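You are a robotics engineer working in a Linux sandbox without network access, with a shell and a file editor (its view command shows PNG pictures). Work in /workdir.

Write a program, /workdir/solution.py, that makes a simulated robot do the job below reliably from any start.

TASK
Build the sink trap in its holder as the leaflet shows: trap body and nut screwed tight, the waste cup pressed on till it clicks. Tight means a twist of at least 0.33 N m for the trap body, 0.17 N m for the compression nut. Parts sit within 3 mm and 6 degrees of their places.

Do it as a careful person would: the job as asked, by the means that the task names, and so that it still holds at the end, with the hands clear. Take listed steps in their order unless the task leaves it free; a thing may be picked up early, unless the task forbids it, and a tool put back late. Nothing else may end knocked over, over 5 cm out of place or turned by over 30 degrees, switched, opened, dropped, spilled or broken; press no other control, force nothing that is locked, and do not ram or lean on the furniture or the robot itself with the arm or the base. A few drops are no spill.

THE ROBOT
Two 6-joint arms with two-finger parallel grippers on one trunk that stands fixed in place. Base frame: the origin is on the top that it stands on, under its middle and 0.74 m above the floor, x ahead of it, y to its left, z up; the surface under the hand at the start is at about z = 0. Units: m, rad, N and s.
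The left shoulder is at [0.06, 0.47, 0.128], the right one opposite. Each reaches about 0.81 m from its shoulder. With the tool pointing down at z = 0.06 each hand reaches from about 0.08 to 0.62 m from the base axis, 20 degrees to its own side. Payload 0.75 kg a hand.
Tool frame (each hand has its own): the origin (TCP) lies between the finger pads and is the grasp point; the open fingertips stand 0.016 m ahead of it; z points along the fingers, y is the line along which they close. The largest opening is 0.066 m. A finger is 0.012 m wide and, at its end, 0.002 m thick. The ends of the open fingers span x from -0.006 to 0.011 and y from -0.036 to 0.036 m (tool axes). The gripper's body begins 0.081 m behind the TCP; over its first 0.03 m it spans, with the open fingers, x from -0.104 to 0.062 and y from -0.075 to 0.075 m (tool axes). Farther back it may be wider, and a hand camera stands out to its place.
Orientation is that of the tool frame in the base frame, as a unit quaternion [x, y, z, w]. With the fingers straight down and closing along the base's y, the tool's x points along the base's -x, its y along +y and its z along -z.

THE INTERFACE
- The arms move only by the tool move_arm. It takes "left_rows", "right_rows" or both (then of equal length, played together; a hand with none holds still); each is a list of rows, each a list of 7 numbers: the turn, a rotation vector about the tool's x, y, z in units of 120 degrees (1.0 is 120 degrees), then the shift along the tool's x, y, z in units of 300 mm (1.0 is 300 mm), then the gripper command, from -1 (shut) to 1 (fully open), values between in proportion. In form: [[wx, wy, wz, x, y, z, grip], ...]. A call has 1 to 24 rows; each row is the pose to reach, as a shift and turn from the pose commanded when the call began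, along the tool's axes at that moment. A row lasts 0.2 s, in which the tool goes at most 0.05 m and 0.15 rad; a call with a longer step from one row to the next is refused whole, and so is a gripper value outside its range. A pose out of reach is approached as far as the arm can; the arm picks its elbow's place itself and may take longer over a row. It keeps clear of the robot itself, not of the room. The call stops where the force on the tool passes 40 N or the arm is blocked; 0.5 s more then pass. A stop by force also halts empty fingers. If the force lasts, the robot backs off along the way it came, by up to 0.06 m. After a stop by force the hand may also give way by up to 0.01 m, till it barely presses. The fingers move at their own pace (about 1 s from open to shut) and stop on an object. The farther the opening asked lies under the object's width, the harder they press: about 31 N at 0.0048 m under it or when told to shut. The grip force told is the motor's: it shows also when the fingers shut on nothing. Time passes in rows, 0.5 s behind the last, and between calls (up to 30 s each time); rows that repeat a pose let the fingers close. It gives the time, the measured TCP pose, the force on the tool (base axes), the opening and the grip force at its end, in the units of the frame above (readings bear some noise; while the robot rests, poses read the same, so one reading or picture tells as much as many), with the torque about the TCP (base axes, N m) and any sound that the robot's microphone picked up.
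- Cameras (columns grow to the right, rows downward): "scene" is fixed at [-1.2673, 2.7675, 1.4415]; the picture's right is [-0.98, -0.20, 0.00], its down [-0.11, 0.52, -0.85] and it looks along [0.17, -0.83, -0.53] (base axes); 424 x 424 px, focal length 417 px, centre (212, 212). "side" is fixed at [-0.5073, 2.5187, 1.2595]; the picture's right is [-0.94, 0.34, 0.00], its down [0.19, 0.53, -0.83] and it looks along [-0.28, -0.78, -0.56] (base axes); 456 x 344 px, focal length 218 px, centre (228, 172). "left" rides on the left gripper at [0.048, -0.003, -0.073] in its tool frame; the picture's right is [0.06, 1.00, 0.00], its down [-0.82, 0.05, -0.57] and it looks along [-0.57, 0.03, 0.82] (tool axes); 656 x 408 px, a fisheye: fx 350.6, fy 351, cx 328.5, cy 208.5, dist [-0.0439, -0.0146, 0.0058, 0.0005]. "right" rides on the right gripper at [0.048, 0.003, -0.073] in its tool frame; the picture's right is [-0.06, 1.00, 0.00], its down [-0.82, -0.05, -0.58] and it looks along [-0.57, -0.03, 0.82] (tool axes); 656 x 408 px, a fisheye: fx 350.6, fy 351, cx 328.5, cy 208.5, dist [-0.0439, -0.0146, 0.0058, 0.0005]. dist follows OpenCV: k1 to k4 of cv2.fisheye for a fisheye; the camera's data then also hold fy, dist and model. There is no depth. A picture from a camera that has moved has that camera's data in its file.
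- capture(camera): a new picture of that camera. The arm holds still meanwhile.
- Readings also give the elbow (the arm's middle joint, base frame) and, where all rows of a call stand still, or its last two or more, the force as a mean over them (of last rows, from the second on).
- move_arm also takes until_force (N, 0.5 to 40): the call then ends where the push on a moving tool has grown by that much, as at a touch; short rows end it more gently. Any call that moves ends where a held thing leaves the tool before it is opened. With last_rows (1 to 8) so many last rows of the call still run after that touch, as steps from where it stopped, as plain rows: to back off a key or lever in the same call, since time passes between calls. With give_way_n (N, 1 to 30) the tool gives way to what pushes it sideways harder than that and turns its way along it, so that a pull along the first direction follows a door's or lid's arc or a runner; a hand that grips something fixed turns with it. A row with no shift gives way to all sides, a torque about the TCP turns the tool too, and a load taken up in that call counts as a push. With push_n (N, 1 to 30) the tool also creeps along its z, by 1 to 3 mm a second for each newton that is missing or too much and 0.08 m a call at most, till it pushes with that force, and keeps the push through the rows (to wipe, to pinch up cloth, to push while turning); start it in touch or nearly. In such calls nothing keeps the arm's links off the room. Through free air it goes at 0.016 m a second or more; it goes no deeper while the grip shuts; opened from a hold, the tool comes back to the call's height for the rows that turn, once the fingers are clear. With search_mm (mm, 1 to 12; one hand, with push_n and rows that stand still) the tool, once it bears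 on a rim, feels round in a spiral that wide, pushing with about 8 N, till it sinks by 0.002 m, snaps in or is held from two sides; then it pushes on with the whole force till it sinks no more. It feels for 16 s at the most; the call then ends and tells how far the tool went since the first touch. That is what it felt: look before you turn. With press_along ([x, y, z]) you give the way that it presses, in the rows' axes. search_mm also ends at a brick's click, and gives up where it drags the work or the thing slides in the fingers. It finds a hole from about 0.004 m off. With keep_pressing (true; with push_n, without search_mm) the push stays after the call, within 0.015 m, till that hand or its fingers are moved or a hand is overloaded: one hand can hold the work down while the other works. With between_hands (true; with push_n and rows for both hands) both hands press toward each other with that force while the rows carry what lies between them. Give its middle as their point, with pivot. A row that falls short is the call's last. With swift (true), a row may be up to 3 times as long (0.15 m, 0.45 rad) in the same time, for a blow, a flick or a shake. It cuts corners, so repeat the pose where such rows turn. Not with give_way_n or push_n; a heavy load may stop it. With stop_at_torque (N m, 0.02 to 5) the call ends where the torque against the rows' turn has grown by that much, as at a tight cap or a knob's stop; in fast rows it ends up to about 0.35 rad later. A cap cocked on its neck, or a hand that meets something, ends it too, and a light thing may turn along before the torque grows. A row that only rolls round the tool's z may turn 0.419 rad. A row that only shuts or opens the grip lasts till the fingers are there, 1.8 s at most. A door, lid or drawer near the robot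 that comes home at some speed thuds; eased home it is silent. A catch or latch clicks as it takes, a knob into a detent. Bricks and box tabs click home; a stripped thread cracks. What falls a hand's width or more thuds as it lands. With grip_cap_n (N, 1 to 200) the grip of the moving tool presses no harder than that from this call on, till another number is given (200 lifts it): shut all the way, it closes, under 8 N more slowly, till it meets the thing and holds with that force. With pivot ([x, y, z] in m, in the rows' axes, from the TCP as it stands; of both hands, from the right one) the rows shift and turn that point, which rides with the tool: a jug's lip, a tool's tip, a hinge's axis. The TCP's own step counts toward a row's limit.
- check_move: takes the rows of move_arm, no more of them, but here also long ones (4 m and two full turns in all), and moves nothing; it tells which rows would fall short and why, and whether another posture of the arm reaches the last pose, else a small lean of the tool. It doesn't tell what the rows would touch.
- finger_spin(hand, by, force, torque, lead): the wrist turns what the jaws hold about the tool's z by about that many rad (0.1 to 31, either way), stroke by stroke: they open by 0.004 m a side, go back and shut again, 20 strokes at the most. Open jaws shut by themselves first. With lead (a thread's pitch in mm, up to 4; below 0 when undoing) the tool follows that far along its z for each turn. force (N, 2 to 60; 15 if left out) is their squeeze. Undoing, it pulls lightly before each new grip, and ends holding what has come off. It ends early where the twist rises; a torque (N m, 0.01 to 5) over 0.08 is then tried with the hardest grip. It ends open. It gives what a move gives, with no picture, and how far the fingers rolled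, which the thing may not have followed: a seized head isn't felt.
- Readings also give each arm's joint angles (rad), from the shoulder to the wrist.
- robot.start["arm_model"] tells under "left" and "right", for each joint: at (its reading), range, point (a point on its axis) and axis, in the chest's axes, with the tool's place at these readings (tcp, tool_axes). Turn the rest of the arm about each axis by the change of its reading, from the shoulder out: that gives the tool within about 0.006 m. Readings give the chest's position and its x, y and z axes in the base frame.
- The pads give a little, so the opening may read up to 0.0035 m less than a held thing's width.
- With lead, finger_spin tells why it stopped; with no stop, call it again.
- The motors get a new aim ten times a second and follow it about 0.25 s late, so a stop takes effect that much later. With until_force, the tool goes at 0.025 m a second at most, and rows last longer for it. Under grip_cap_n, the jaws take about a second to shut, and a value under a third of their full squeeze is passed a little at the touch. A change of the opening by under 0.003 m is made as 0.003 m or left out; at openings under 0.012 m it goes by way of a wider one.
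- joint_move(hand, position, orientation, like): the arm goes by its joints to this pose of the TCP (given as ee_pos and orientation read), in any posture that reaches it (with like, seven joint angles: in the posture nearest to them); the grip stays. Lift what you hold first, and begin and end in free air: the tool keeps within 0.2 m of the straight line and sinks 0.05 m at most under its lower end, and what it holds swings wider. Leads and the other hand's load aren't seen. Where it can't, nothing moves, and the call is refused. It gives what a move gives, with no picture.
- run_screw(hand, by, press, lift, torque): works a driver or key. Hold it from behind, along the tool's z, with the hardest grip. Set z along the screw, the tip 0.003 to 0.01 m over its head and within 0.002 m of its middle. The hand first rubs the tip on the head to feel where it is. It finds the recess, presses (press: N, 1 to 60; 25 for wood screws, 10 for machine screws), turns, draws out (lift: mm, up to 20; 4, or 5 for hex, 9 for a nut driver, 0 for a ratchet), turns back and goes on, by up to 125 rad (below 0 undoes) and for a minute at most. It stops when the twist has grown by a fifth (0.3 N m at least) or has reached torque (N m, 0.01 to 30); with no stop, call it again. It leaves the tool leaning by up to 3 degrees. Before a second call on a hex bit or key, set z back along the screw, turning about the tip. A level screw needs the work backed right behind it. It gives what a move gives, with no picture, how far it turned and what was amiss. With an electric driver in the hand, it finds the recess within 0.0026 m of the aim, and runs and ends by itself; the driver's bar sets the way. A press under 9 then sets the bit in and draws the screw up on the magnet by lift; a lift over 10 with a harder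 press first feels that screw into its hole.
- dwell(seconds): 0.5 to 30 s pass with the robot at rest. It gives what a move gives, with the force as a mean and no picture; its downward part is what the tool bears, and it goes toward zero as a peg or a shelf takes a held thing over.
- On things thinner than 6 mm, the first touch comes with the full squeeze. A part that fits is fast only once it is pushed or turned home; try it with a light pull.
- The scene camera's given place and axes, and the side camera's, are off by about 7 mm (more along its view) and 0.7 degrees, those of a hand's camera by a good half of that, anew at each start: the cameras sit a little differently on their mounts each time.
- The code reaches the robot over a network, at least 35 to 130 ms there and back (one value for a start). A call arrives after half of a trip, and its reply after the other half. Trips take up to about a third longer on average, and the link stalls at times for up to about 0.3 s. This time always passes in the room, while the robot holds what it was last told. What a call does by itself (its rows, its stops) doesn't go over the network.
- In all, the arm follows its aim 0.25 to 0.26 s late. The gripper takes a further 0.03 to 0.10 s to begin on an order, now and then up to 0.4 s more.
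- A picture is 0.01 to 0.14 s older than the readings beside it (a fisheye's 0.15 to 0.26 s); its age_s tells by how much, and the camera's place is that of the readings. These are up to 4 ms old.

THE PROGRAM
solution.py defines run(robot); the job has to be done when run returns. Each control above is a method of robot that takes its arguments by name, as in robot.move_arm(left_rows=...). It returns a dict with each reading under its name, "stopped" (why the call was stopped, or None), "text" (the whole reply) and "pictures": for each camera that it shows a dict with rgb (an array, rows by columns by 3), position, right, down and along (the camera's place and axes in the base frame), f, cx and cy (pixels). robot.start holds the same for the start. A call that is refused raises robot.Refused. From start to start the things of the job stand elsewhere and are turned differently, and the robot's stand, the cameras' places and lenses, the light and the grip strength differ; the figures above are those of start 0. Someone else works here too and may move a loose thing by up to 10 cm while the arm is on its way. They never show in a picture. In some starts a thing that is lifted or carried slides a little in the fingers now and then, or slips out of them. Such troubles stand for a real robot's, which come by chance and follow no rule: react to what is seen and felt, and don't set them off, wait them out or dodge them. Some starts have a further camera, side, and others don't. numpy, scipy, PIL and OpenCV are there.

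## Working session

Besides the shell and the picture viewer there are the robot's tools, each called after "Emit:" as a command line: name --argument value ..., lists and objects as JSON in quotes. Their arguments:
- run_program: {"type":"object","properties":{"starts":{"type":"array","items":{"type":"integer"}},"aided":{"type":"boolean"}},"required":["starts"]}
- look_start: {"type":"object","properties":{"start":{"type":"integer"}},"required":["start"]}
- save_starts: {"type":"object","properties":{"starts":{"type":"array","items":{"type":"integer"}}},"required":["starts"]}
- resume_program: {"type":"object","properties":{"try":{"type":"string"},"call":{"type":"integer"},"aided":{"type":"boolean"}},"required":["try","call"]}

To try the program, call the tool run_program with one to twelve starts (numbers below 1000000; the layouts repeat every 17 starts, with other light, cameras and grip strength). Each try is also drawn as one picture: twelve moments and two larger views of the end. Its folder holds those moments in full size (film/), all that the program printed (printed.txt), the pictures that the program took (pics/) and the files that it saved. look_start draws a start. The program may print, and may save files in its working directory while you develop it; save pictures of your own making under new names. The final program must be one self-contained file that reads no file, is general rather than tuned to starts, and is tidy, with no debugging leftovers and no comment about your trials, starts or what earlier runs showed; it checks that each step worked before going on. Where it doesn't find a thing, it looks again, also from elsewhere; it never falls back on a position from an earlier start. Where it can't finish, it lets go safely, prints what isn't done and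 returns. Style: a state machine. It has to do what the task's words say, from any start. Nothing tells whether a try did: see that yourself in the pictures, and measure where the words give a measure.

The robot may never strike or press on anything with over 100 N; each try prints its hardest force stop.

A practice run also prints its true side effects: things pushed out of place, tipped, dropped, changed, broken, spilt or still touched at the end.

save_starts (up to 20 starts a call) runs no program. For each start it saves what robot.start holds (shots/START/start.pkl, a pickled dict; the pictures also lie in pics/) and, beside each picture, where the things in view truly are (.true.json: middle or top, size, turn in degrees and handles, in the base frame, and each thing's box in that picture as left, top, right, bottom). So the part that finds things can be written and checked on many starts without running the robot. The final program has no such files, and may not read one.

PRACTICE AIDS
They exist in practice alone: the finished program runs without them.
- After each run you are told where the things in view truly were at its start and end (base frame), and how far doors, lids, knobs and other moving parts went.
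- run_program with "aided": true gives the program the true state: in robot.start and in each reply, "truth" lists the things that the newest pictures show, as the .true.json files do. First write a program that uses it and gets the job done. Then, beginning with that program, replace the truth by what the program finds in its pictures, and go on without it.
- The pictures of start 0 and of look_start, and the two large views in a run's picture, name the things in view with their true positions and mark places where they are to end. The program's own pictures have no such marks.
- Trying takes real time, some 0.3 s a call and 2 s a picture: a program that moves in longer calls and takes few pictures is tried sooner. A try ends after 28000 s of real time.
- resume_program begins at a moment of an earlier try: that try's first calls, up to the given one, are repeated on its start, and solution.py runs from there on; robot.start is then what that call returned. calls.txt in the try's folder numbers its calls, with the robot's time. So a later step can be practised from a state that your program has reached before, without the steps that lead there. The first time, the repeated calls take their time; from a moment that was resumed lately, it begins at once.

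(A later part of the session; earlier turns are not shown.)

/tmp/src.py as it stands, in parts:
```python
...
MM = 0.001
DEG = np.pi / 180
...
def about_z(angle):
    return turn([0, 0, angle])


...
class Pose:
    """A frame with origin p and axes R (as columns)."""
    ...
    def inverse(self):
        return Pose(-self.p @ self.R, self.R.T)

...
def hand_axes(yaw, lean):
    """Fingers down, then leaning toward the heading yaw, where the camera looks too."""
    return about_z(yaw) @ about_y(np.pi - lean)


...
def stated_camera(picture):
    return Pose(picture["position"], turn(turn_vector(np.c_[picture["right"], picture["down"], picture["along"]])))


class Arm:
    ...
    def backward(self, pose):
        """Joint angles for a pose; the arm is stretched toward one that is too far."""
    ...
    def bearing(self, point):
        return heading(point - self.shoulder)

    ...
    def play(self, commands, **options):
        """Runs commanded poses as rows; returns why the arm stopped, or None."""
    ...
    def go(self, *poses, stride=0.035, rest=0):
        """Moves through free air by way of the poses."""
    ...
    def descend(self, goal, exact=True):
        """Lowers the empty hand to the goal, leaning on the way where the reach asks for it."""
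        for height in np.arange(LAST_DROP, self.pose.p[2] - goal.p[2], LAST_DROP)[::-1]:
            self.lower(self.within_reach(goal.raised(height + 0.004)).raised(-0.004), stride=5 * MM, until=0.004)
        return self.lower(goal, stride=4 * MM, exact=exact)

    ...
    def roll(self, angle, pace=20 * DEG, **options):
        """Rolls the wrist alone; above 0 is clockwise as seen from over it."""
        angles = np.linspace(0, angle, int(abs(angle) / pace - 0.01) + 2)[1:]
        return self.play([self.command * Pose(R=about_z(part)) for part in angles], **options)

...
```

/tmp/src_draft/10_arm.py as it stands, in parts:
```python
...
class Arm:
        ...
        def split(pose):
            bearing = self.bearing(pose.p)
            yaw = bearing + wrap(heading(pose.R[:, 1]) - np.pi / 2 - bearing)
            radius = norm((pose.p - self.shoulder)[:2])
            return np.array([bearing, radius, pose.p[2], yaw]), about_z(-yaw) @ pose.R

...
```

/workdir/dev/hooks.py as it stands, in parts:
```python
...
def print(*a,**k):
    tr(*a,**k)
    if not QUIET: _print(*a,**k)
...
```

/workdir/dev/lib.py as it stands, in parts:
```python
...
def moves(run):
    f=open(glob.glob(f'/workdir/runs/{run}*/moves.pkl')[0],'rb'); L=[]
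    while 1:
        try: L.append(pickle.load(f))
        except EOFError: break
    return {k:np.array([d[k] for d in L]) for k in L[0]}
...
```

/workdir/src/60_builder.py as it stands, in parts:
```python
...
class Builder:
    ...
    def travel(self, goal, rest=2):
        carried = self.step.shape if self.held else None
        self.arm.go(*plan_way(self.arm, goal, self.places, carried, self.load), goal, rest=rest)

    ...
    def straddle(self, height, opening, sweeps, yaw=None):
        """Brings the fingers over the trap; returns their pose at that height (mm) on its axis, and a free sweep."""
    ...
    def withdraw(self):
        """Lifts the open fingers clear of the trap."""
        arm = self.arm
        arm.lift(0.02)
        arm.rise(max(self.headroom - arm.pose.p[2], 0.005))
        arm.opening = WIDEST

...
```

```bash
cd /workdir && ./e.sh 046 700; ./c.sh 046_start151 '7' | cut -c1-2500; ./c.sh 046_start153 '5|6' | cut -c1-2500
```

```text
##### 046_start138 10fini1119 <2insp243> hung .45 5 <6cent594> miss [.1 .9 2.9] -.4 -2.3 thrust ring, centre: it does not come over the rim <6cent653> thrust ring, centre: it does not come over the rim <6cent693> miss [1.2 .2 2.6] -.7 2.8 miss [.6 -1.1 5.3] 2.0 -4.4
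##### 046_start150 10fini1259 <2insp242> hung .8 0 <5insp577> hung .78 23 <6cent674> thrust ring, centre: it does not come over the rim <6regr735> putdown [389.6 -153.3 3.9] <7sear851> search None search (np.float64(.61), array([ 149.76, -250.47,   -2.12])) <9insp1255> axis .45 321 [-.9 -.3 .7] 0
##### 046_start151 7give1000 <1insp187> inspect .39 75 [.6 -.6 -.7] -35 <2insp244> hung .75 1 <3scre306> trap body, screw: the fingers did not close on it <3scre361> stroke [-.6 .3 7.4] -70 -6.1 .06 .0393 <6cent659> miss [-.5 .2 2.9] -1.7 .0 miss [-.1 1.3 3.1] -1.7 -1.9 thrust ring, centre: it does not come over the rim <6cent718> miss [-.2 -.1 2.8] -1.8 -1.7 thrust ring, centre: it does not come over the rim <6cent775> miss [-.3 .7 2.7] -1.9 4.4 miss [.3 -.2 5.3] .6 -5.3 <7regr835> putdown [441.3 -194.5 4.1] <7scre923> stroke [-4.1 -4.1 4.3] -70 10.7 .03 .0513 compression nut, screw: the fingers did not close on it <7insp961> axis .13 140 [-3.8 7.3 4.2] 0 inspect .1 192 [-6.1 -4.5 9.4] 104 <7find965> trap .68 [-.2 -.1 
##### 046_start152 10fini1009 <0inse87> twist 5 9.3 twist -5 .6 <2insp263> hung .71 0 <6cent608> miss [-.2 .2 2.5] .8 2.8
##### 046_start153 6give1147 <2insp251> hung .72 15 <2insp317> hung .8 1 <6cent665> thrust ring, centre: it does not come over the rim <6cent724> miss [-.3 .2 2.6] -.1 4.7 thrust ring, centre: it does not come over the rim <6cent783> miss [-.2 -.1 3] .3 -1.6 thrust ring, centre: it does not come over the rim <6cent828> miss [.2 .2 2.9] .2 -3.6 miss [.3 .2 2.6] -.1 4.4 miss [-.1 -.5 3] .2 .5 miss [-0 -.3 2.8] .1 -3.2 thrust ring, centre: it does not come over the rim <6cent879> miss [-.2 0 2.9] .1 -4.8 miss [-.2 .3 2.6] -.2 4.4 thrust ring, centre: it does not come over the rim <6cent937> miss [-.4 -.2 2.6] -.1 -1.7 miss [.1 -.1 3] .1 -3.8 thrust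 ring, centre: it does not come over the rim <6cent1006> thrust ring, centre
##### 046_start154 10fini1090 <2insp251> hung .67 2 <3regr285> putdown [346.5 178.2 4.6] <7regr699> putdown [333.8 -262.8 3.9]
##### 046_start155 10fini1153 <0inse85> twist 5 -1.3 <1loca127> locate .03 168 [-1.1 6.7 -3.8 -0 0 0] 0 <1sear131> search (np.float64(.52), array([368.56, 355.74,   5.28])) <1insp218> inspect .4 77 [.9 -.3 -.8] 1 <2insp267> hung .4 14 <6cent626> miss [-.2 -.2 2.7] .1 1.0 miss [-.4 -.1 2.6] .0 -2.7 thrust ring, centre: it does not come over the rim <6cent671> thrust ring, centre: it does not come over the rim <6cent719> miss [-.1 -.1 3.4] .8 -5.2 <9insp1149> axis .44 327 [-.3 -0 .2] 0
##### 046_start156 10fini1154 <2insp247> hung .81 1 <5insp547> hung .83 18 <6cent644> thrust ring, centre: it does not come over the rim <6cent699> miss [.2 -.4 2.8] .0 -4.6 miss [.6 .9 3.7] .9 4.3

##### 046_start151
[7] LOC809 locate .55 316 [.8 1.4 -2.5 0 -0 0] 0 PIC815 pick right lean 15 .67 141 [-0 .2 0] h.5 CAR835 REG835 putdown [441.3 -194.5 4.1] LOC852 locate .61 307 [-.2 .2 -1 0 -0 0] 39 PIC856 pick right lean 25 .62 156 [.2 -.7 -0] h.75 CAR879 ALI881 h.72 target .64 30 [-.2 -0 -.1] INS882 h.63 miss [.1 .3 .6] 0 REL908 INS919 axis .64 141 [.1 .1 -.3] 0 inspect .61 179 [.1 .3 5.3] 104 SCR923 axis .66 138 [1.7 1 -.2] 0 straddle left 2 144 73 stroke [-4.1 -4.1 4.3] -70 10.7 .03 .0513 compression nut, screw: the fingers did not close on it REC958 INS961 axis .13 140 [-3.8 7.3 4.2] 0 inspect .1 192 [-6.1 -4.5 9.4] 104 FIN965 trap .68 [-.2 -.1 -.3] -.30055437350755115 INS969 axis .12 153 [-4 8.2 5.3] 0 inspect .13 163 [-1 -3.6 7.2] 104 SEA973 search None search None GIV1000 Not done: compression nut, waste cup, strainer basket

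##### 046_start153
[5] LOC590 locate .72 183 [.4 -.3 -1 0 -0 0] 0 PIC594 pick right lean 25 .75 91 [-.6 -.3 0] held .0034 .82 [.2 .8 -1.1 -3.6 -1.4 2.6] CAR614 ALI616 h.82 target .63 69 [0 -.2 -.2] CEN617 h.81 target .52 41 [.2 0 .1] miss [.1 .7 -1.9] .7 5.7 REL627 INS635 axis .7 158 [.1 .6 -.4] 0 inspect .61 115 [.6 -.3 -.5] 53
[6] LOC639 locate .61 184 [.6 .6 -1.6 0 -0 -0] 0 PIC643 pick right lean 25 .63 94 [-.5 -.4 0] h.77 CAR662 ALI664 h.71 target .58 69 [-.1 -.3 -.3] CEN665 h.78 target .55 76 [.2 -.2 -.1] miss [-.1 -0 -3.5] -6.2 -4.9 h.74 target .39 76 [.2 2 2.1] miss [-.1 -.2 2.3] -.3 -5.4 h.83 target .62 75 [.4 -.4 -.1] miss [-.5 -0 -4.9] -7.6 4.9 h.74 target .51 61 [.2 -.2 -.1] miss [.5 .5 .2] -2.2 3.9 h.75 target .47 64 [.3 -.4 -.1] miss [-0 .5 .5] -1.9 -5.0 thrust ring, centre: it does not come over the rim REC716 h.7 CAR721 ALI723 h.71 target .51 70 [.2 -.4 -.3] CEN724 h.76 target .49 62 [.3 -.3 -.2] miss [-.3 .2 2.6] -.1 4.7 h.76 target .7 67 [.3 -.5 -.3] miss [.1 -.2 -1.9] -4.6 4.6 h.72 target .4 60 [.6 -.4 -.1] miss [-.2 .4 2.4] -.2 3.9 h.75 target .49 60 [.4 -.6 -.3] miss [-.4 -.1 2.3] -.3 -5.3 h.75 target .5 61 [.1 -.6 -.6] miss [.1 -.8 1.4] -1.3 -2.6 thrust ring, centre: it does not come over the rim REC773 h.7 CAR780 ALI782 h.71 target .57 69 [.1 -.1 -.1] CEN783 h.74 target .47 63 [.4 -.2 0] miss [0 -.5 2.3] -.4 -1.7 h.74 target .48 67 [.6 -0 .4] miss [.2 .7 -.3] -2.8 3.7 h.71 target .5 62 [.2 -0 .1] miss [-.2 -.1 3] .3 -1.6 h.76 target .48 63 [.2 -.3 -.1] miss [.2 -.1 1.7] -1.0 -4.0 h.75 target .48 59 [.5 -.6 -.3] miss [.3 .4 1.3] -1.4 2.1 thrust ring, centre: it does not come over the rim REC820 h.69 CAR825 ALI827 h.69 target .54 70 [.2 -.1 .1] CEN828 h.72 target .47 61 [.2 -.2 -.1] miss [.2 .2 2.9] .2 -3.6 h.7 target .48 60 [.2 -.2 -.1] miss [.3 .2 2.6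] -.1 4.4 h.73 target .49 63 [.3 -.1 .1] miss [-.8 .3 1.4] -1.3 -2.8 h.71 target .46 63 [.1 0 .1] miss [-.1 -.5 3] .2 .5 h.71 target .47 62 [.7 -.3 .2] miss [-0 -.3 2.8] .1 -3.2 thrust ring, centre: it does not come over the rim REC870 h.7 CAR876 ALI878 h.7 target .55 70 [.1 -.2 -.1] CEN879 h.73 target .48 65 [.3 -.1 .1] miss [-.4 -0 1.2] -1.5 -4.0 h.71 target .5 67 [.2 -.1 .1] miss [-.6 .8 .3] -2.5 -1.2 h.7 target .69 65 [-.3 -0 -.3] miss [.6 .6 -1.7] -4.4 3.7 h.73 target .43 64 [.4 -.1 .2] miss [-.2 0 2.9] .1 -4.8 h.7 target .45 62 [.3 -.2 -0] miss [-.2 .3 2.6] -.2 4.4 thrust ring, centre: it does not come over the rim REC929 h.68 CAR934 ALI936 h.71 target .53 71 [.3 -.3 -.1] CEN937 h.71 target .48 62 [.4 -.5 -.3] miss [-.4 -.2 2.6] -.1 -1.7 h.73 target .47 61 [.3 -.4 -.2] miss [.4 .3 -.4] -3.0 4.6 h.73 target .47 66 [.4 0 .3] miss [.3 .4 -.2] -2.8 2.7 h.77 target .48 61 [.3 -.1 .1] miss [1.2 0 .8] -1.9 4.0 h.71 target .5 61 [.5 -.1 .1] miss [.1 -.1 3] .1 -3.8 thrust ring, centre: it does not come over the rim 
```

```bash
cd /workdir/dev && cat > mv.py <<'E'
from lib import *
import sys
np.set_printoptions(precision=1,suppress=True,linewidth=200)
M=moves(sys.argv[1]); a,b=map(int,sys.argv[2].split('-'))
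for i in np.where((M['n']>=a)&(M['n']<=b))[0]:
    print(M['n'][i],M['arm'][i][0],M['rows'][i],(M['p'][i]/MM),((M['qc'][i]-M['q'][i])/DEG),'q5 %.0f'%(M['q'][i][5]/DEG),M['F'][i].round().astype(int),'%.2f'%M['T'][i][2],'%.1f'%(M['gap'][i]/MM))
E
python mv.py 046_start151 927-960; grep -n -A12 '7screw' ../runs/046_start151/trace.txt | grep -v ' s ' | cut -c1-250; ls ../runs/046_start151/film; grep -E '^ *(92[0-9]|9[3-5][0-9])' ../runs/046_start151/calls.txt | cut -c1-60 | sed -n '1p;20p;40p'
```

```text
927 l 12 [327.8  44.  241. ] [-0.1  0.8 -0.1 -0.1 -0.3 -0. ] q5 36 [0 0 2] 0.02 65.9
929 l 10 [386.4  26.9 227.7] [ 0.   1.  -0.9  0.1  0.   0.1] q5 73 [-8 12 -7] -0.01 65.9
930 l 1 [387.2  25.3 225.3] [ 0.1  0.6 -0.6  0.1  0.1 -0.1] q5 73 [ 4 -8  4] -0.03 65.9
931 l 1 [387.6  24.9 223.7] [ 0.1  0.6 -0.7  0.1  0.1 -0.2] q5 73 [ 6 -7  4] 0.00 65.9
932 l 1 [387.8  24.3 215.6] [ 0.1 -0.5 -0.2  0.2 -0.4 -0.1] q5 73 [ 12 -15   5] 0.00 65.9
933 l 1 [388.   23.1 212.4] [ 0.1  0.5 -0.1  0.1 -0.4  0.1] q5 73 [-11  13  -8] 0.00 65.9
934 l 1 [388.1  22.  208.7] [ 0.1  0.3  1.  -0.2 -0.6  0.2] q5 73 [-3  3  0] -0.01 65.9
935 l 1 [387.7  23.1 202.6] [-0.1  0.2  0.5  0.  -0.5 -0.3] q5 73 [-6  8 -4] -0.03 65.9
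936 l 1 [386.7  22.7 192.7] [-0.2  0.5 -1.   0.1  0.5 -0.1] q5 73 [ 3 -5  0] 0.02 65.9
937 l 1 [386.7  23.2 192.7] [-0.3  1.1 -1.2  0.1  0.5 -0.1] q5 73 [ 1 -1  0] 0.00 65.9
938 l 1 [387.6  23.3 192.9] [-0.3  1.6 -1.5  0.1  0.6 -0. ] q5 73 [ 2 -2  4] -0.05 65.9
939 l 1 [389.7  23.6 185.8] [-0.1  0.6 -0.   0.  -0.5 -0.1] q5 73 [-4  7 -3] -0.02 65.9
940 l 1 [389.7  23.  182.4] [ 0.1  1.2 -0.8 -0.1  0.3 -0.1] q5 73 [-4  6 -1] 0.03 65.9
941 l 1 [388.2  22.7 176.1] [-0.   1.4 -1.5  0.1  0.6 -0.3] q5 73 [ 4 -5  4] -0.03 65.9
942 l 1 [387.8  22.5 173.8] [-0.2  1.2 -0.9  0.3  0.1 -0.4] q5 73 [-2  2  1] 0.00 65.9
943 l 1 [387.8  22.5 173.6] [-0.2  0.6  0.5  0.2 -0.7 -0.5] q5 73 [-4  4  0] 0.00 65.9
944 l 1 [389.3  21.7 169.9] [-0.2  0.6  0.6  0.1 -0.4 -0.6] q5 73 [ 2 -2  4] -0.03 65.9
945 l 1 [388.9  22.5 165.1] [-0.1  0.5  0.4 -0.  -0.4  0. ] q5 72 [ 4 -5  4] 0.02 65.9
946 l 1 [389.1  23.4 163. ] [-0.   0.1  0.9 -0.  -1.   0.2] q5 73 [-6  8 -1] -0.04 65.9
947 l 1 [389.7  22.8 166.3] [ 0.   0.3  0.6 -0.  -0.9 -0. ] q5 73 [-10  13  -5] -0.01 65.9
948 l 1 [389.2  23.4 158.1] [ 0.1 -0.   0.3 -0.1 -0.5 -0.1] q5 73 [-5  8 -4] -0.03 65.9
949 l 1 [389.6  23.7 160.4] [ 0.2 -0.  -0.4  0.1 -0.3 -0.1] q5 73 [-3  5 -3] 0.02 65.9
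950 l 1 [389.3  22.8 164.1] [ 0.1  0.  -0.2  0.1 -0.4 -0.1] q5 73 [-3  5 -3] 0.03 65.9
951 l 2 [388.2  22.5 158.5] [ 0.1 -0.  -1.2 -0.2  0.3 -0. ] q5 73 [-4  3  0] -0.01 51.9
952 l 24 [384.6  18.4 168.5] [-0.4  0.3  0.  -0.2 -0.2 -0.5] q5 -71 [  6 -12  11] 0.03 51.3
953 l 2 [386.4  20.3 168.2] [-0.2  0.6 -0.5 -0.1  0.  -0.3] q5 -71 [-6  9 -4] 0.00 64.2
954 l 8 [387.5  19.5 169. ] [-0.2  0.   0.6  0.1 -0.5  0.1] q5 73 [ 2 -4  2] -0.03 64.2
955 l 1 [388.2  22.1 158.7] [-0.2 -0.2  0.3 -0.  -0.3  0.1] q5 73 [ 6 -6  3] -0.03 64.2
956 l 1 [388.4  23.  160.8] [-0.1 -0.2 -0.3 -0.2 -0.3 -0.1] q5 73 [-4  6 -5] 0.03 64.2
957 l 1 [388.9  23.  163.9] [-0.1  0.  -0.4 -0.2 -0.1 -0.3] q5 73 [-5  7 -6] -0.02 64.2
958 l 2 [389.3  22.9 167. ] [-0.1 -0.1  0.4 -0.1 -0.6 -0.3] q5 73 [ 4 -6  2] 0.03 0.0
959 l 1 [388.7  23.5 163.9] [ 0.   0.  -0.6 -0.1  0.2  0. ] q5 73 [ 10 -13   4] -0.01 0.0
960 l 2 [387.9  24.2 168.3] [-0.   0.2 -0.2 -0.1 -0.4 -0. ] q5 73 [-7 10 -5] 0.04 63.6
957:== 7screw call 923 t 1004.6
958-   view 926 [('t pipe', [0.384, 0.018], [0.114, 0.187], 0, -72.0), ('on nut', [0.384, 0.018], [0.14, 0.167], 0, 172.0)]
959-   view 928 [('t pipe', [0.384, 0.018], [0.114, 0.187], 0, -72.0), ('on nut', [0.384, 0.018], [0.14, 0.167], 0, 172.0)]
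960-axis 0.66 138 [ 1.67  1.04 -0.16] 0
961-straddle left 2 144 73
00_0s.png
01_39s.png
02_104s.png
03_148s.png
04_204s.png
05_281s.png
06_388s.png
07_533s.png
08_732s.png
09_854s.png
10_999s.png
11_1140s.png
920 1001.5 s move_arm
939 1026.2 s move_arm
959 1055.3 s move_arm
```

```bash
cd /workdir/dev && cat > os1.py <<'E'
from lib import *
import sys
np.set_printoptions(precision=1,suppress=True,linewidth=200)
for r in sys.argv[1:]:
  for path in sorted(glob.glob(f'/workdir/runs/{r}*')):
    M=moves(path.split('/')[-1]); out=[]
    for tag in '3screw','7screw':
        I=np.where((M['tag']==tag)&(M['rows']>1))[0]; I=[i for i in I if abs(M['qc'][i,:5]-M['qc'][i-1,:5]).max()<1e-3 and M['arm'][i]==M['arm'][i-1]]
        if not I: continue
        I=np.array(I); dz=(M['p'][I,2]-M['p'][I-1,2])/MM
        out.append('%s %s q%s dz rms %.1f max %.1f'%(tag[0],M['arm'][I[0]][0],(M['q'][I[0],[1,2,4]]/DEG).round().astype(int),np.sqrt(np.mean(dz**2)),dz.max()))
    print(path[-12:],' | '.join(out))
E
python os1.py 039 043 044 046
```

```text
039_start108 3 l q[19 80 82] dz rms 0.3 max 0.2
039_start109 3 l q[37 49 96] dz rms 0.7 max 2.0 | 7 l q[37 47 98] dz rms 1.1 max 3.3
039_start110 3 r q[ 45  34 100] dz rms 1.3 max 2.6 | 7 l q[44 35 98] dz rms 2.6 max 6.3
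039_start111 3 l q[26 68 88] dz rms 0.6 max 2.0 | 7 l q[26 65 90] dz rms 0.8 max 2.3
039_start112 3 l q[28 65 89] dz rms 0.4 max 0.2 | 7 l q[28 64 90] dz rms 0.8 max 2.8
039_start113 3 r q[17 82 82] dz rms 0.6 max 0.2
039_start114 3 r q[30 61 89] dz rms 0.8 max 0.8 | 7 r q[29 60 91] dz rms 0.6 max 2.2
039_start117 3 l q[44 37 98] dz rms 2.3 max 4.8
043_start120 3 r q[30 61 90] dz rms 0.7 max 2.2 | 7 r q[29 60 92] dz rms 0.8 max 2.4
043_start122 3 l q[11 90 80] dz rms 0.7 max 1.3 | 7 l q[10 89 83] dz rms 0.4 max 0.5
043_start123 3 l q[31 58 89] dz rms 0.6 max 1.6 | 7 l q[31 57 90] dz rms 0.8 max 1.8
043_start125 3 l q[19 80 83] dz rms 0.6 max 2.1 | 7 l q[18 78 84] dz rms 0.3 max 0.8
043_start130 3 r q[17 81 82] dz rms 0.5 max 0.4 | 7 r q[17 80 84] dz rms 0.4 max 0.3
043_start131 3 r q[29 62 89] dz rms 0.5 max 1.1 | 7 r q[29 60 90] dz rms 0.4 max 0.8
043_start132 3 l q[23 72 88] dz rms 0.4 max 0.2 | 7 l q[23 71 90] dz rms 0.6 max 1.5
043_start135 3 r q[28 64 89] dz rms 0.4 max 0.7 | 7 r q[28 63 91] dz rms 0.6 max 1.0
044_start136 3 l q[31 59 94] dz rms 0.5 max 0.9 | 7 l q[31 57 94] dz rms 0.9 max 2.2
044_start138 3 l q[38 47 95] dz rms 1.2 max 3.4
044_start141 3 l q[30 61 89] dz rms 0.5 max 0.9 | 7 l q[30 60 90] dz rms 0.8 max 2.4
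044_start143 3 l q[36 50 95] dz rms 0.6 max 1.5 | 7 l q[36 48 97] dz rms 1.3 max 2.1
044_start144 
044_start145 3 l q[26 67 89] dz rms 0.3 max 0.9 | 7 l q[26 66 90] dz rms 0.5 max 0.4
044_start146 3 l q[28 65 89] dz rms 0.3 max 0.4 | 7 l q[28 63 90] dz rms 0.4 max 0.2
044_start149 3 l q[23 72 88] dz rms 0.5 max 1.2
046_start138 3 l q[38 46 96] dz rms 1.5 max 2.6 | 7 l q[38 44 97] dz rms 1.1 max 2.4
046_start150 3 l q[33 55 95] dz rms 0.5 max 1.1 | 7 l q[33 55 96] dz rms 0.5 max 1.4
046_start151 3 l q[ 45  32 100] dz rms 2.9 max 7.0 | 7 l q[44 36 98] dz rms 5.3 max 10.0
046_start152 3 r q[28 65 88] dz rms 1.0 max 0.4 | 7 r q[28 63 90] dz rms 0.6 max 1.0
046_start153 3 l q[32 58 94] dz rms 0.7 max 0.7
046_start154 3 r q[30 61 90] dz rms 0.7 max 1.4 | 7 r q[29 61 91] dz rms 0.6 max 1.6
046_start155 3 l q[38 46 95] dz rms 1.0 max 2.8 | 7 l q[38 45 96] dz rms 1.3 max 2.5
046_start156 3 l q[10 90 81] dz rms 0.4 max 0.6 | 7 l q[10 89 82] dz rms 0.4 max 0.3
```

```bash
cd /workdir && ls runs/046_start151/ck | grep 7scr; cat > dev/x3.py <<'E'
def experiment(B,rb):
    step=B.step
    pose,sweep=B.straddle(149,step.opening,(144,96)); arm=B.arm
    def series(name,n=10,how='dwell'):
        Z=[]
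        for i in range(n):
            if how=='dwell': arm.reply=rb.dwell(seconds=.5)
            elif how=='cap': arm.reply=rb.capture(camera='scene')
            else: arm.play([arm.command])
            Z.append(np.r_[arm.reply['clock'],arm.pose.p[2]/MM,(arm.backward(arm.reading)/DEG)[[1,2,4]]])
        Z=np.array(Z); _print(name,how,'dt %.2f'%np.diff(Z[:,0]).mean(),'q',Z[:,2:].mean(0).round(),'sd',Z[:,2:].std(0),'z',(Z[:,1]-Z[:,1].mean()).round(1))
    series('over'); arm.reply=rb.dwell(seconds=8); series('later'); series('later',how='row'); series('later',12,'cap')
    p=arm.pose.p+[0,0,.02]
    for lean in 12,16,22:
        arm.go(Pose(p,hand_axes(arm.bearing(p),lean*DEG)),rest=1); series(lean)
    for r,z in((.556,.16),(.556,.10),(.54,.16),(.52,.16)):
        p=arm.shoulder*[1,1,0]+about_z(-40*DEG)@[r,0,z]
        arm.go(Pose(p,hand_axes(arm.bearing(p),0)),rest=1); series((r,z))
        arm.roll(70*DEG); series('rolled')
E
./mk.py from=046_start151:923_7screw exp=dev/x3.py
```

```text
923_7screw.pkl
resume /workdir/runs/046_start151/ck/923_7screw.pkl
```

Emit:
resume_program --try "046_start151" --call 923 --aided true

```text
start 151: the program ran to its end; ended at 1056 s after 40 calls; force stops 0; side effects: none; picture: runs/047_start151/film.png
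truly, at the start (base frame, m): trap holder middle [0.384, 0.018, 0.02], turned 17.0 degrees; trap bowl middle [0.418, 0.346, 0.035], turned -87.0 degrees; sediment catcher middle [0.424, 0.226, 0.034], turned -87.0 degrees; bowl seal middle [0.339, 0.222, 0.015], turned -87.0 degrees; inlet pipe middle [0.435, -0.2, 0.041], turned -90.0 degrees; pipe seal middle [0.35, -0.2, 0.016], turned -90.0 degrees; thrust ring middle [0.27, -0.2, 0.015], turned -90.0 degrees; strainer basket middle [0.357, -0.31, 0.02], turned -90.0 degrees; trap body middle [0.329, 0.348, 0.038], turned -125.0 degrees; compression nut middle [0.181, -0.355, 0.014], turned 67.0 degrees; waste cup middle [0.435, -0.31, 0.024], turned -90.0 degrees; grey parts tray middle [0.346, 0.282, 0.008], turned -87.0 degrees; black parts tray middle [0.355, -0.265, 0.008], turned -90.0 degrees; sink trap leaflet middle [0.65, -0.034, 0.133], turned -95.0 degrees
truly, at the end (base frame, m): trap holder middle [0.384, 0.018, 0.02], turned 17.0 degrees; trap bowl middle [0.384, 0.018, 0.056], turned -165.0 degrees; bowl seal middle [0.383, 0.018, 0.073], turned -132.0 degrees; inlet pipe middle [0.384, 0.018, 0.15], turned -72.0 degrees; strainer basket middle [0.357, -0.31, 0.02], turned -90.0 degrees; trap body middle [0.393, 0.021, 0.11], turned 16.0 degrees; compression nut middle [0.384, 0.018, 0.154], turned 172.0 degrees; waste cup middle [0.435, -0.31, 0.024], turned -90.0 degrees; black parts tray middle [0.355, -0.265, 0.008], turned -90.0 degrees; sink trap leaflet middle [0.65, -0.034, 0.133], turned -95.0 degrees; yellow t-shirt middle [0.448, -0.575, 0.036], its own corners (two of the hem, then the upper outer ends) [[0.413, -0.519, 0.006], [0.427, -0.559, 0.006], [0.398, -0.654, 0.009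], [0.541, -0.538, 0.005]], the middle of its top edge [0.494, -0.655, 0.013], 25% lying open; washing basket middle [0.46, -0.568, 0.038], turned -180.0 degrees; grey parts tray middle [0.346, 0.282, 0.008], turned -87.0 degrees
over dwell dt 1.04 q [ 39.  32. 100.] sd [0.07 0.14 0.09] z [ 0.5  0.3  0.2  0.1  0.1 -0.1 -0.2 -0.2 -0.3 -0.4]
later dwell dt 1.06 q [ 39.  32. 100.] sd [0.01 0.03 0.02] z [ 0.1  0.   0.   0.   0.  -0.1 -0.1 -0.1 -0.1 -0.1]
later row dt 0.76 q [ 39.  32. 100.] sd [0.01 0.03 0.02] z [ 0.1  0.1 -0.  -0.  -0.  -0.  -0.  -0.  -0.  -0. ]
l(seconds=8); series('later'); series('later',how='row'); series('later',12,'cap')
                                                                                               ~~~~~~^^^^^^^^^^^^^^^^^^
  File "solution.py", line 1705, in series
    Z.append(np.r_[arm.reply['clock'],arm.pose.p[2]/MM,(arm.backward(arm.reading)/DEG)[[1,2,4]]])
                   ~~~~~~~~~^^^^^^^^^
KeyError: 'clock'

END  963
```

```bash
cd /workdir && cat > dev/x3.py <<'E'
def experiment(B,rb):
    step=B.step
    pose,sweep=B.straddle(149,step.opening,(144,96)); arm=B.arm
    def series(name,n=8,how='row'):
        Z=[np.r_[arm.reply['clock'],arm.pose.p[2]/MM,(arm.backward(arm.reading)/DEG)[[1,2,4]]]]
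        for i in range(n):
            if how=='dwell': arm.reply=rb.dwell(seconds=.5)
            else: arm.play([arm.command])
            Z.append(np.r_[arm.reply['clock'],arm.pose.p[2]/MM,(arm.backward(arm.reading)/DEG)[[1,2,4]]])
        Z=np.array(Z); _print(name,how,'q',Z[:,2:].mean(0).round(),'sd',Z[:,2:].std(0),'z',(Z[:,1]-Z[-1,1]).round(1))
    arm.descend(pose)
    series('down'); series('down',how='dwell'); arm.roll(sweep,pace=6*DEG); series('rolled'); arm.roll(-sweep); series('back')
    B.withdraw()
    for r,z in((.556,.16),(.556,.10),(.54,.16),(.52,.16)):
        p=arm.shoulder*[1,1,0]+about_z(-35*DEG)@[r,0,z]
        B.travel(Pose(p,hand_axes(arm.bearing(p),0)),rest=0); series((r,z))
        arm.roll(70*DEG); series('rolled')
E
./mk.py from=046_start151:923_7screw exp=dev/x3.py
```

```text
resume /workdir/runs/046_start151/ck/923_7screw.pkl
```

Emit:
resume_program --try "046_start151" --call 923 --aided true

```text
start 151: the program ran to its end; ended at 1139 s after 138 calls; force stops 0; side effects: none; picture: runs/048_start151/film.png
truly, at the start (base frame, m): trap holder middle [0.384, 0.018, 0.02], turned 17.0 degrees; trap bowl middle [0.418, 0.346, 0.035], turned -87.0 degrees; sediment catcher middle [0.424, 0.226, 0.034], turned -87.0 degrees; bowl seal middle [0.339, 0.222, 0.015], turned -87.0 degrees; inlet pipe middle [0.435, -0.2, 0.041], turned -90.0 degrees; pipe seal middle [0.35, -0.2, 0.016], turned -90.0 degrees; thrust ring middle [0.27, -0.2, 0.015], turned -90.0 degrees; strainer basket middle [0.357, -0.31, 0.02], turned -90.0 degrees; trap body middle [0.329, 0.348, 0.038], turned -125.0 degrees; compression nut middle [0.181, -0.355, 0.014], turned 67.0 degrees; waste cup middle [0.435, -0.31, 0.024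], turned -90.0 degrees; grey parts tray middle [0.346, 0.282, 0.008], turned -87.0 degrees; black parts tray middle [0.355, -0.265, 0.008], turned -90.0 degrees; sink trap leaflet middle [0.65, -0.034, 0.133], turned -95.0 degrees
truly, at the end (base frame, m): trap holder middle [0.384, 0.018, 0.02], turned 17.0 degrees; trap bowl middle [0.384, 0.018, 0.056], turned -165.0 degrees; bowl seal middle [0.383, 0.018, 0.073], turned -132.0 degrees; inlet pipe middle [0.384, 0.018, 0.15], turned -72.0 degrees; strainer basket middle [0.357, -0.31, 0.02], turned -90.0 degrees; trap body middle [0.393, 0.021, 0.11], turned 16.0 degrees; compression nut middle [0.384, 0.018, 0.154], turned 172.0 degrees; waste cup middle [0.435, -0.31, 0.024], turned -90.0 degrees; grey parts tray middle [0.346, 0.282, 0.008], turned -87.0 degrees; black parts tray middle [0.355, -0.265, 0.008], turned -90.0 degrees; sink trap leaflet middle [0.65, -0.034, 0.133], turned -95.0 degrees; yellow t-shirt middle [0.448, -0.575, 0.036], its own corners (two of the hem, then the upper outer ends) [[0.413, -0.519, 0.006], [0.427, -0.559, 0.006], [0.398, -0.654, 0.009], [0.541, -0.538, 0.005]], the middle of its top edge [0.494, -0.655, 0.013], 25% lying open; washing basket middle [0.46, -0.568, 0.038], turned -180.0 degrees
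down row q [43. 36. 98.] sd [0.03 0.04 0.02] z [-0.4 -0.4 -0.4 -0.3 -0.3 -0.2 -0.2 -0.1  0. ]
down dwell q [43. 36. 98.] sd [0.06 0.07 0.06] z [-1.  -1.  -0.9 -0.5 -0.4 -0.3 -0.2 -0.1  0. ]
rolled row q [43. 37. 98.] sd [0.03 0.04 0.02] z [-0.3 -0.5 -0.4 -0.4 -0.3 -0.2 -0.1 -0.1  0. ]
back row q [43. 36. 98.] sd [0.02 0.02 0.01] z [-0.2 -0.2 -0.1 -0.1 -0.1 -0.1 -0.1  0.   0. ]
(0.556, 0.16) row q [ 46.  30. 103.] sd [0.09 0.19 0.14] z [0.4 0.4 0.3 0.3 0.2 0.2 0.1 0.1 0. ]
rolled row q [ 46.  30. 103.] sd [0.06 0.12 0.07] z [-1.6 -0.4 -0.3 -0.3 -0.2 -0.1 -0.1  0.   0. ]
(0.556, 0.1) row q [45. 46. 89.] sd [0.05 0.09 0.06] z [-0.  -1.  -0.8 -0.7 -0.6 -0.5 -0.2 -0.1  0. ]
rolled row q [45. 47. 89.] sd [0.15 0.24 0.15] z [-0.3 -0.8 -0.8 -0.6 -0.5 -0.4 -0.2 -0.1  0. ]
(0.54, 0.16) row q [40. 43. 97.] sd [0.15 0.19 0.13] z [-1.3 -1.5 -1.3 -1.1 -0.9 -0.6 -0.4 -0.2  0. ]
rolled row q [40. 43. 97.] sd [0.08 0.13 0.13] z [-0.3 -0.5 -0.5 -0.4 -0.3 -0.2 -0.2 -0.1  0. ]
(0.52, 0.16) row q [34. 53. 92.] sd [0.1  0.13 0.09] z [-0.6 -0.6 -0.5 -0.4 -0.3 -0.2 -0.1 -0.1  0. ]
rolled row q [34. 54. 92.] sd [0.04 0.07 0.06] z [-1.7 -1.5 -1.3 -1.1 -0.9 -0.7 -0.3 -0.1  0. ]
END  1061
```

```bash
cd /workdir/dev && cat > mv2.py <<'E'
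from lib import *
import sys
M=moves(sys.argv[1]); a,b=map(int,sys.argv[2].split('-')); out=[]
for i in np.where((M['n']>=a)&(M['n']<=b))[0]:
    d=(M['qc'][i]-M['qc'][i-1])/DEG; e=(M['qc'][i]-M['q'][i])/DEG
    out.append('%d r%d t%.1f dc(%.1f %.1f) e(%.1f %.1f) z%.0f F%d'%(M['n'][i],M['rows'][i],M['t'][i]-M['t'][i-1],d[1],d[2],e[1],e[2],M['p'][i,2]/MM,M['F'][i,1]))
print(' | '.join(out))
E
python mv2.py 048 929-950; echo; python mv2.py 046_start151 929-952; echo;  python mv2.py 046_start151 320-400
```

```text
929 r10 t2.9 dc(19.6 -31.9) e(1.4 -1.4) z229 F5 | 930 r1 t0.8 dc(-0.6 1.3) e(0.7 -0.5) z226 F-4 | 931 r1 t0.8 dc(0.0 0.4) e(0.5 -0.5) z222 F-8 | 932 r1 t0.7 dc(-0.0 -0.6) e(0.7 -1.7) z221 F4 | 933 r1 t0.9 dc(-0.0 -0.2) e(0.9 -0.6) z229 F1 | 934 r1 t0.7 dc(0.0 1.2) e(0.4 0.1) z222 F-4 | 935 r1 t0.8 dc(-1.1 1.8) e(-0.7 1.3) z219 F-10 | 936 r1 t0.8 dc(1.8 -0.9) e(0.8 -0.3) z212 F11 | 937 r1 t0.7 dc(0.4 0.7) e(0.9 -0.8) z204 F-4 | 938 r1 t0.8 dc(0.5 0.1) e(1.2 -0.8) z201 F7 | 939 r1 t0.7 dc(0.5 -0.8) e(1.4 -1.5) z199 F12 | 940 r1 t1.0 dc(0.4 -0.2) e(0.6 -0.5) z194 F-6 | 941 r1 t0.8 dc(-0.8 1.6) e(-0.3 -0.2) z186 F-13 | 942 r1 t0.7 dc(1.1 0.4) e(1.0 -1.0) z182 F-6 | 943 r1 t0.8 dc(0.4 0.0) e(1.0 -0.4) z180 F8 | 944 r1 t0.8 dc(0.3 0.0) e(0.1 1.0) z176 F12 | 945 r1 t0.7 dc(0.2 0.4) e(0.3 -0.1) z169 F-9 | 946 r1 t0.8 dc(-0.6 0.4) e(-0.3 0.5) z169 F8 | 947 r1 t0.8 dc(0.0 0.5) e(-0.6 1.1) z167 F-12 | 948 r1 t0.7 dc(-0.0 0.2) e(-0.5 0.5) z164 F-11 | 949 r1 t0.8 dc(0.0 0.0) e(-0.5 0.5) z164 F-11 | 950 r1 t0.7 dc(0.0 0.0) e(-0.4 0.4) z164 F-11

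929 r10 t3.0 dc(19.6 -31.8) e(1.0 -0.9) z228 F12 | 930 r1 t0.8 dc(-0.5 1.1) e(0.6 -0.6) z225 F-7 | 931 r1 t0.7 dc(-0.0 0.3) e(0.6 -0.7) z224 F-7 | 932 r1 t0.8 dc(-0.8 1.5) e(-0.5 -0.2) z216 F-15 | 933 r1 t0.8 dc(1.7 -0.5) e(0.5 -0.1) z212 F12 | 934 r1 t0.7 dc(0.0 1.3) e(0.3 1.0) z209 F3 | 935 r1 t0.8 dc(0.0 0.5) e(0.2 0.5) z203 F8 | 936 r1 t0.8 dc(0.2 0.6) e(0.5 -1.0) z193 F-4 | 937 r1 t0.8 dc(0.5 -0.1) e(1.1 -1.2) z193 F0 | 938 r1 t0.8 dc(0.6 -0.5) e(1.6 -1.5) z193 F-2 | 939 r1 t0.9 dc(0.5 -0.0) e(0.6 -0.0) z186 F7 | 940 r1 t0.8 dc(0.9 -0.8) e(1.2 -0.8) z182 F6 | 941 r1 t0.8 dc(0.6 -0.3) e(1.4 -1.5) z176 F-4 | 942 r1 t0.7 dc(0.4 -0.0) e(1.2 -0.9) z174 F2 | 943 r1 t0.8 dc(-0.6 1.3) e(0.6 0.5) z174 F3 | 944 r1 t0.8 dc(-0.0 0.8) e(0.6 0.6) z170 F-2 | 945 r1 t0.7 dc(0.0 0.6) e(0.5 0.4) z165 F-5 | 946 r1 t0.8 dc(-0.0 0.1) e(0.1 0.9) z163 F7 | 947 r1 t0.7 dc(0.0 -0.6) e(0.3 0.6) z166 F13 | 948 r1 t0.9 dc(-0.0 0.7) e(-0.0 0.3) z158 F7 | 949 r1 t0.8 dc(0.0 -1.2) e(-0.0 -0.4) z160 F5 | 950 r1 t0.9 dc(-0.0 -0.4) e(0.0 -0.2) z164 F5 | 951 r2 t2.0 dc(0.0 0.0) e(-0.0 -1.2) z159 F3 | 952 r24 t6.9 dc(0.0 0.0) e(0.3 0.0) z169 F-11

320 r1 t0.7 dc(0.0 -0.7) e(-0.8 1.0) z156 F9 | 321 r1 t0.8 dc(-0.0 0.7) e(-0.9 2.1) z156 F7 | 322 r1 t0.8 dc(0.0 0.3) e(-0.7 1.3) z153 F-6 | 323 r2 t1.9 dc(0.0 0.0) e(-0.8 1.9) z156 F5 | 324 r24 t8.2 dc(0.0 0.0) e(-0.1 0.3) z154 F-13 | 325 r2 t1.1 dc(0.0 0.0) e(-0.0 0.2) z154 F1 | 326 r8 t2.2 dc(-0.0 0.0) e(-0.5 1.0) z153 F-6 | 327 r2 t1.8 dc(0.0 0.0) e(-0.4 0.6) z152 F1 | 328 r24 t5.7 dc(0.0 0.0) e(-0.7 0.9) z151 F8 | 329 r2 t1.2 dc(0.0 0.0) e(-0.7 0.6) z150 F-8 | 330 r8 t2.1 dc(0.0 0.0) e(-0.5 1.0) z153 F10 | 331 r1 t0.8 dc(0.0 0.2) e(-0.6 1.5) z154 F13 | 332 r1 t0.9 dc(0.0 0.2) e(-0.7 1.9) z154 F11 | 333 r1 t0.7 dc(-0.0 0.2) e(-1.0 2.7) z154 F-4 | 334 r1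 t0.8 dc(0.0 0.2) e(-1.0 1.4) z146 F-10 | 335 r1 t0.7 dc(-0.0 -1.2) e(-0.7 0.4) z150 F3 | 336 r1 t0.9 dc(-0.0 -0.2) e(-0.7 -0.4) z147 F-13 | 337 r1 t0.9 dc(0.0 -0.6) e(-1.0 -0.1) z149 F3 | 338 r1 t0.8 dc(-0.0 -0.3) e(-0.9 0.6) z155 F6 | 339 r1 t0.8 dc(0.0 0.9) e(-0.9 1.1) z152 F-10 | 340 r2 t1.8 dc(0.0 0.0) e(-0.7 0.5) z152 F-3 | 341 r24 t9.7 dc(0.0 0.0) e(-0.6 0.2) z151 F-3 | 342 r2 t1.2 dc(0.0 0.0) e(-0.5 0.0) z151 F-10 | 343 r8 t2.2 dc(0.0 0.0) e(-0.3 0.8) z156 F12 | 344 r1 t0.7 dc(0.0 0.7) e(-0.5 1.4) z155 F-1 | 345 r1 t0.8 dc(-0.0 0.5) e(-0.5 0.8) z149 F-8 | 346 r1 t0.7 dc(0.0 -0.6) e(-0.7 1.8) z156 F12 | 347 r1 t0.8 dc(0.0 1.1) e(-0.9 1.9) z149 F-5 | 348 r1 t0.8 dc(-0.0 -0.7) e(-0.9 1.1) z149 F-8 | 349 r1 t0.7 dc(-0.0 -0.2) e(-0.8 0.8) z149 F0 | 350 r1 t0.8 dc(-0.0 -0.2) e(-0.9 0.7) z149 F5 | 351 r1 t0.8 dc(0.0 -0.2) e(-0.8 0.5) z149 F1 | 352 r1 t0.7 dc(-0.0 -0.2) e(-1.0 1.3) z152 F9 | 353 r1 t0.8 dc(0.0 0.7) e(-1.0 0.3) z144 F-8 | 354 r2 t1.3 dc(0.0 0.0) e(-0.8 0.2) z145 F0 | 355 r1 t0.8 dc(0.8 -0.2) e(-0.2 0.8) z148 F11 | 356 r2 t1.2 dc(0.0 0.0) e(-0.6 1.5) z147 F-6 | 357 r4 t1.4 dc(-2.5 -3.4) e(-2.1 2.1) z177 F-17 | 358 r17 t4.1 dc(-25.8 42.4) e(-0.9 0.3) z191 F-9 | 360 r12 t3.1 dc(5.0 -7.5) e(0.0 0.5) z201 F9 | 362 r9 t5.7 dc(21.6 -36.1) e(0.0 0.3) z187 F13 | 363 r1 t0.8 dc(-0.6 0.7) e(-0.4 0.6) z188 F-6 | 364 r1 t0.8 dc(0.0 0.2) e(-0.4 -0.2) z182 F-10 | 365 r1 t0.8 dc(-0.0 -1.0) e(-0.4 1.1) z193 F0 | 366 r1 t0.7 dc(0.0 1.3) e(-0.5 0.4) z182 F-6 | 367 r1 t0.8 dc(-0.0 -1.0) e(-0.5 -0.1) z185 F7 | 368 r1 t0.8 dc(-0.3 1.6) e(-0.8 1.6) z185 F-7 | 369 r1 t0.7 dc(-0.1 1.0) e(-1.0 0.1) z171 F-15 | 370 r1 t0.8 dc(0.9 0.8) e(-0.1 0.3) z167 F-8 | 371 r1 t0.8 dc(0.1 0.5) e(-0.1 -0.1) z162 F-8 | 372 r1 t0.9 dc(-0.5 0.8) e(-0.6 0.6) z162 F-7 | 373 r1 t0.8 dc(1.0 -0.6) e(0.2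 0.0) z160 F11 | 374 r1 t0.7 dc(-0.6 1.3) e(-0.8 0.6) z152 F-11 | 375 r1 t0.8 dc(0.0 0.1) e(-0.6 -0.3) z149 F-13 | 376 r1 t0.8 dc(0.0 -0.8) e(-0.7 -0.6) z150 F-1 | 377 r2 t1.9 dc(0.0 0.0) e(-0.7 -0.3) z152 F-15 | 378 r24 t7.4 dc(0.0 0.0) e(-0.8 1.3) z159 F12 | 379 r2 t1.1 dc(0.0 0.0) e(-0.9 1.5) z159 F0 | 380 r8 t2.3 dc(0.0 0.0) e(-1.1 0.2) z151 F4 | 381 r2 t2.0 dc(0.0 0.0) e(-0.9 0.2) z153 F-5 | 382 r24 t7.3 dc(0.0 0.0) e(-0.9 0.6) z155 F-5 | 383 r2 t1.2 dc(0.0 0.0) e(-1.0 0.8) z154 F-11 | 384 r8 t2.1 dc(0.0 0.0) e(-0.8 0.7) z156 F-8 | 385 r1 t0.8 dc(-0.0 1.3) e(-0.9 0.5) z147 F-11 | 386 r1 t0.7 dc(-0.0 -0.7) e(-0.8 0.2) z150 F3 | 387 r2 t1.8 dc(0.0 0.0) e(-0.8 0.1) z150 F-1 | 388 r24 t3.8 dc(0.6 0.2) e(0.0 0.0) z150 F-8 | 389 r2 t1.2 dc(0.0 0.0) e(-0.1 0.1) z150 F-8 | 390 r1 t0.7 dc(0.7 -1.1) e(0.7 -0.2) z154 F14 | 391 r1 t0.8 dc(0.5 -1.4) e(0.1 0.9) z157 F13 | 392 r1 t1.0 dc(-0.7 -0.4) e(-0.6 1.4) z161 F-7 | 393 r1 t0.7 dc(0.8 -0.8) e(0.2 -0.0) z158 F6 | 394 r1 t0.8 dc(0.2 -0.8) e(0.0 0.9) z163 F13 | 395 r1 t0.8 dc(0.2 -1.0) e(0.2 0.6) z166 F12 | 396 r1 t0.7 dc(0.5 -1.4) e(-0.3 1.6) z168 F13 | 397 r2 t1.2 dc(-3.5 2.1) e(-1.6 1.5) z179 F-14 | 398 r9 t2.5 dc(-26.3 43.9) e(-0.8 0.8) z191 F-10 | 400 r12 t3.1 dc(4.9 -7.4) e(0.7 -0.2) z198 F9
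```

```bash
cd /workdir && grep -B1 -A1 capture runs/048_start151/calls.txt | tail -5; cat > dev/x3.py <<'E'
def experiment(B,rb):
    step=B.step
    pose,sweep=B.straddle(149,step.opening,(144,96)); arm=B.arm
    def caps(n):
        Z=[]
        for i in range(n):
            r=rb.capture(camera='left'); P=stated_camera(r['pictures']['left'])*arm.stated_mount.inverse(); Z.append(np.r_[(P.p-arm.command.p)[2]/MM,(arm.backward(P)-arm.backward(arm.command))[[1,2,4]]/DEG])
        _print(list(r)); _print(np.array(Z).T.round(1))
    k=0
    for i in range(40):
        arm.step(pose,Pose(),3*MM if i%20<12 else -4*MM,.6)
        z=arm.pose.p[2]
        if i%4==3:
            arm.play([arm.command]); z2=arm.pose.p[2]; arm.play([arm.command]); d=(arm.pose.p[2]-z2)/MM; _print(round((z2-z)/MM,1),round(d,1),end='; ')
            if abs(d)>2:
                caps(30); k+=1
                if k==2: break
E
./mk.py from=046_start151:923_7screw exp=dev/x3.py
```

```text
925 1011.6 s move_arm
926 1011.7 s capture
927 1014.7 s move_arm
928 1014.8 s capture
929 1017.6 s move_arm
resume /workdir/runs/046_start151/ck/923_7screw.pkl
```

Emit:
resume_program --try "046_start151" --call 923 --aided true

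```text
start 151: the program ran to its end; ended at 1067 s after 69 calls; force stops 0; side effects: none; picture: runs/049_start151/film.png
truly, at the start (base frame, m): trap holder middle [0.384, 0.018, 0.02], turned 17.0 degrees; trap bowl middle [0.418, 0.346, 0.035], turned -87.0 degrees; sediment catcher middle [0.424, 0.226, 0.034], turned -87.0 degrees; bowl seal middle [0.339, 0.222, 0.015], turned -87.0 degrees; inlet pipe middle [0.435, -0.2, 0.041], turned -90.0 degrees; pipe seal middle [0.35, -0.2, 0.016], turned -90.0 degrees; thrust ring middle [0.27, -0.2, 0.015], turned -90.0 degrees; strainer basket middle [0.357, -0.31, 0.02], turned -90.0 degrees; trap body middle [0.329, 0.348, 0.038], turned -125.0 degrees; compression nut middle [0.181, -0.355, 0.014], turned 67.0 degrees; waste cup middle [0.435, -0.31, 0.024], turned -90.0 degrees; grey parts tray middle [0.346, 0.282, 0.008], turned -87.0 degrees; black parts tray middle [0.355, -0.265, 0.008], turned -90.0 degrees; sink trap leaflet middle [0.65, -0.034, 0.133], turned -95.0 degrees
truly, at the end (base frame, m): trap holder middle [0.384, 0.018, 0.02], turned 17.0 degrees; trap bowl middle [0.384, 0.018, 0.056], turned -165.0 degrees; bowl seal middle [0.383, 0.018, 0.073], turned -132.0 degrees; inlet pipe middle [0.384, 0.018, 0.15], turned -72.0 degrees; strainer basket middle [0.357, -0.31, 0.02], turned -90.0 degrees; trap body middle [0.393, 0.021, 0.11], turned 16.0 degrees; compression nut middle [0.384, 0.018, 0.154], turned 172.0 degrees; waste cup middle [0.435, -0.31, 0.024], turned -90.0 degrees; black parts tray middle [0.355, -0.265, 0.008], turned -90.0 degrees; sink trap leaflet middle [0.65, -0.034, 0.133], turned -95.0 degrees; yellow t-shirt middle [0.448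, -0.575, 0.036], its own corners (two of the hem, then the upper outer ends) [[0.413, -0.519, 0.006], [0.427, -0.559, 0.006], [0.398, -0.654, 0.009], [0.541, -0.538, 0.005]], the middle of its top edge [0.494, -0.655, 0.013], 25% lying open; washing basket middle [0.46, -0.568, 0.038], turned -180.0 degrees; grey parts tray middle [0.346, 0.282, 0.008], turned -87.0 degrees
1.0 0.2; -0.9 -0.1; -0.2 0.1; 0.2 0.0; -0.0 0.0; 0.1 0.1; 0.1 0.2; 0.1 0.2; 0.1 -0.0; 0.0 -0.0; END  992
```

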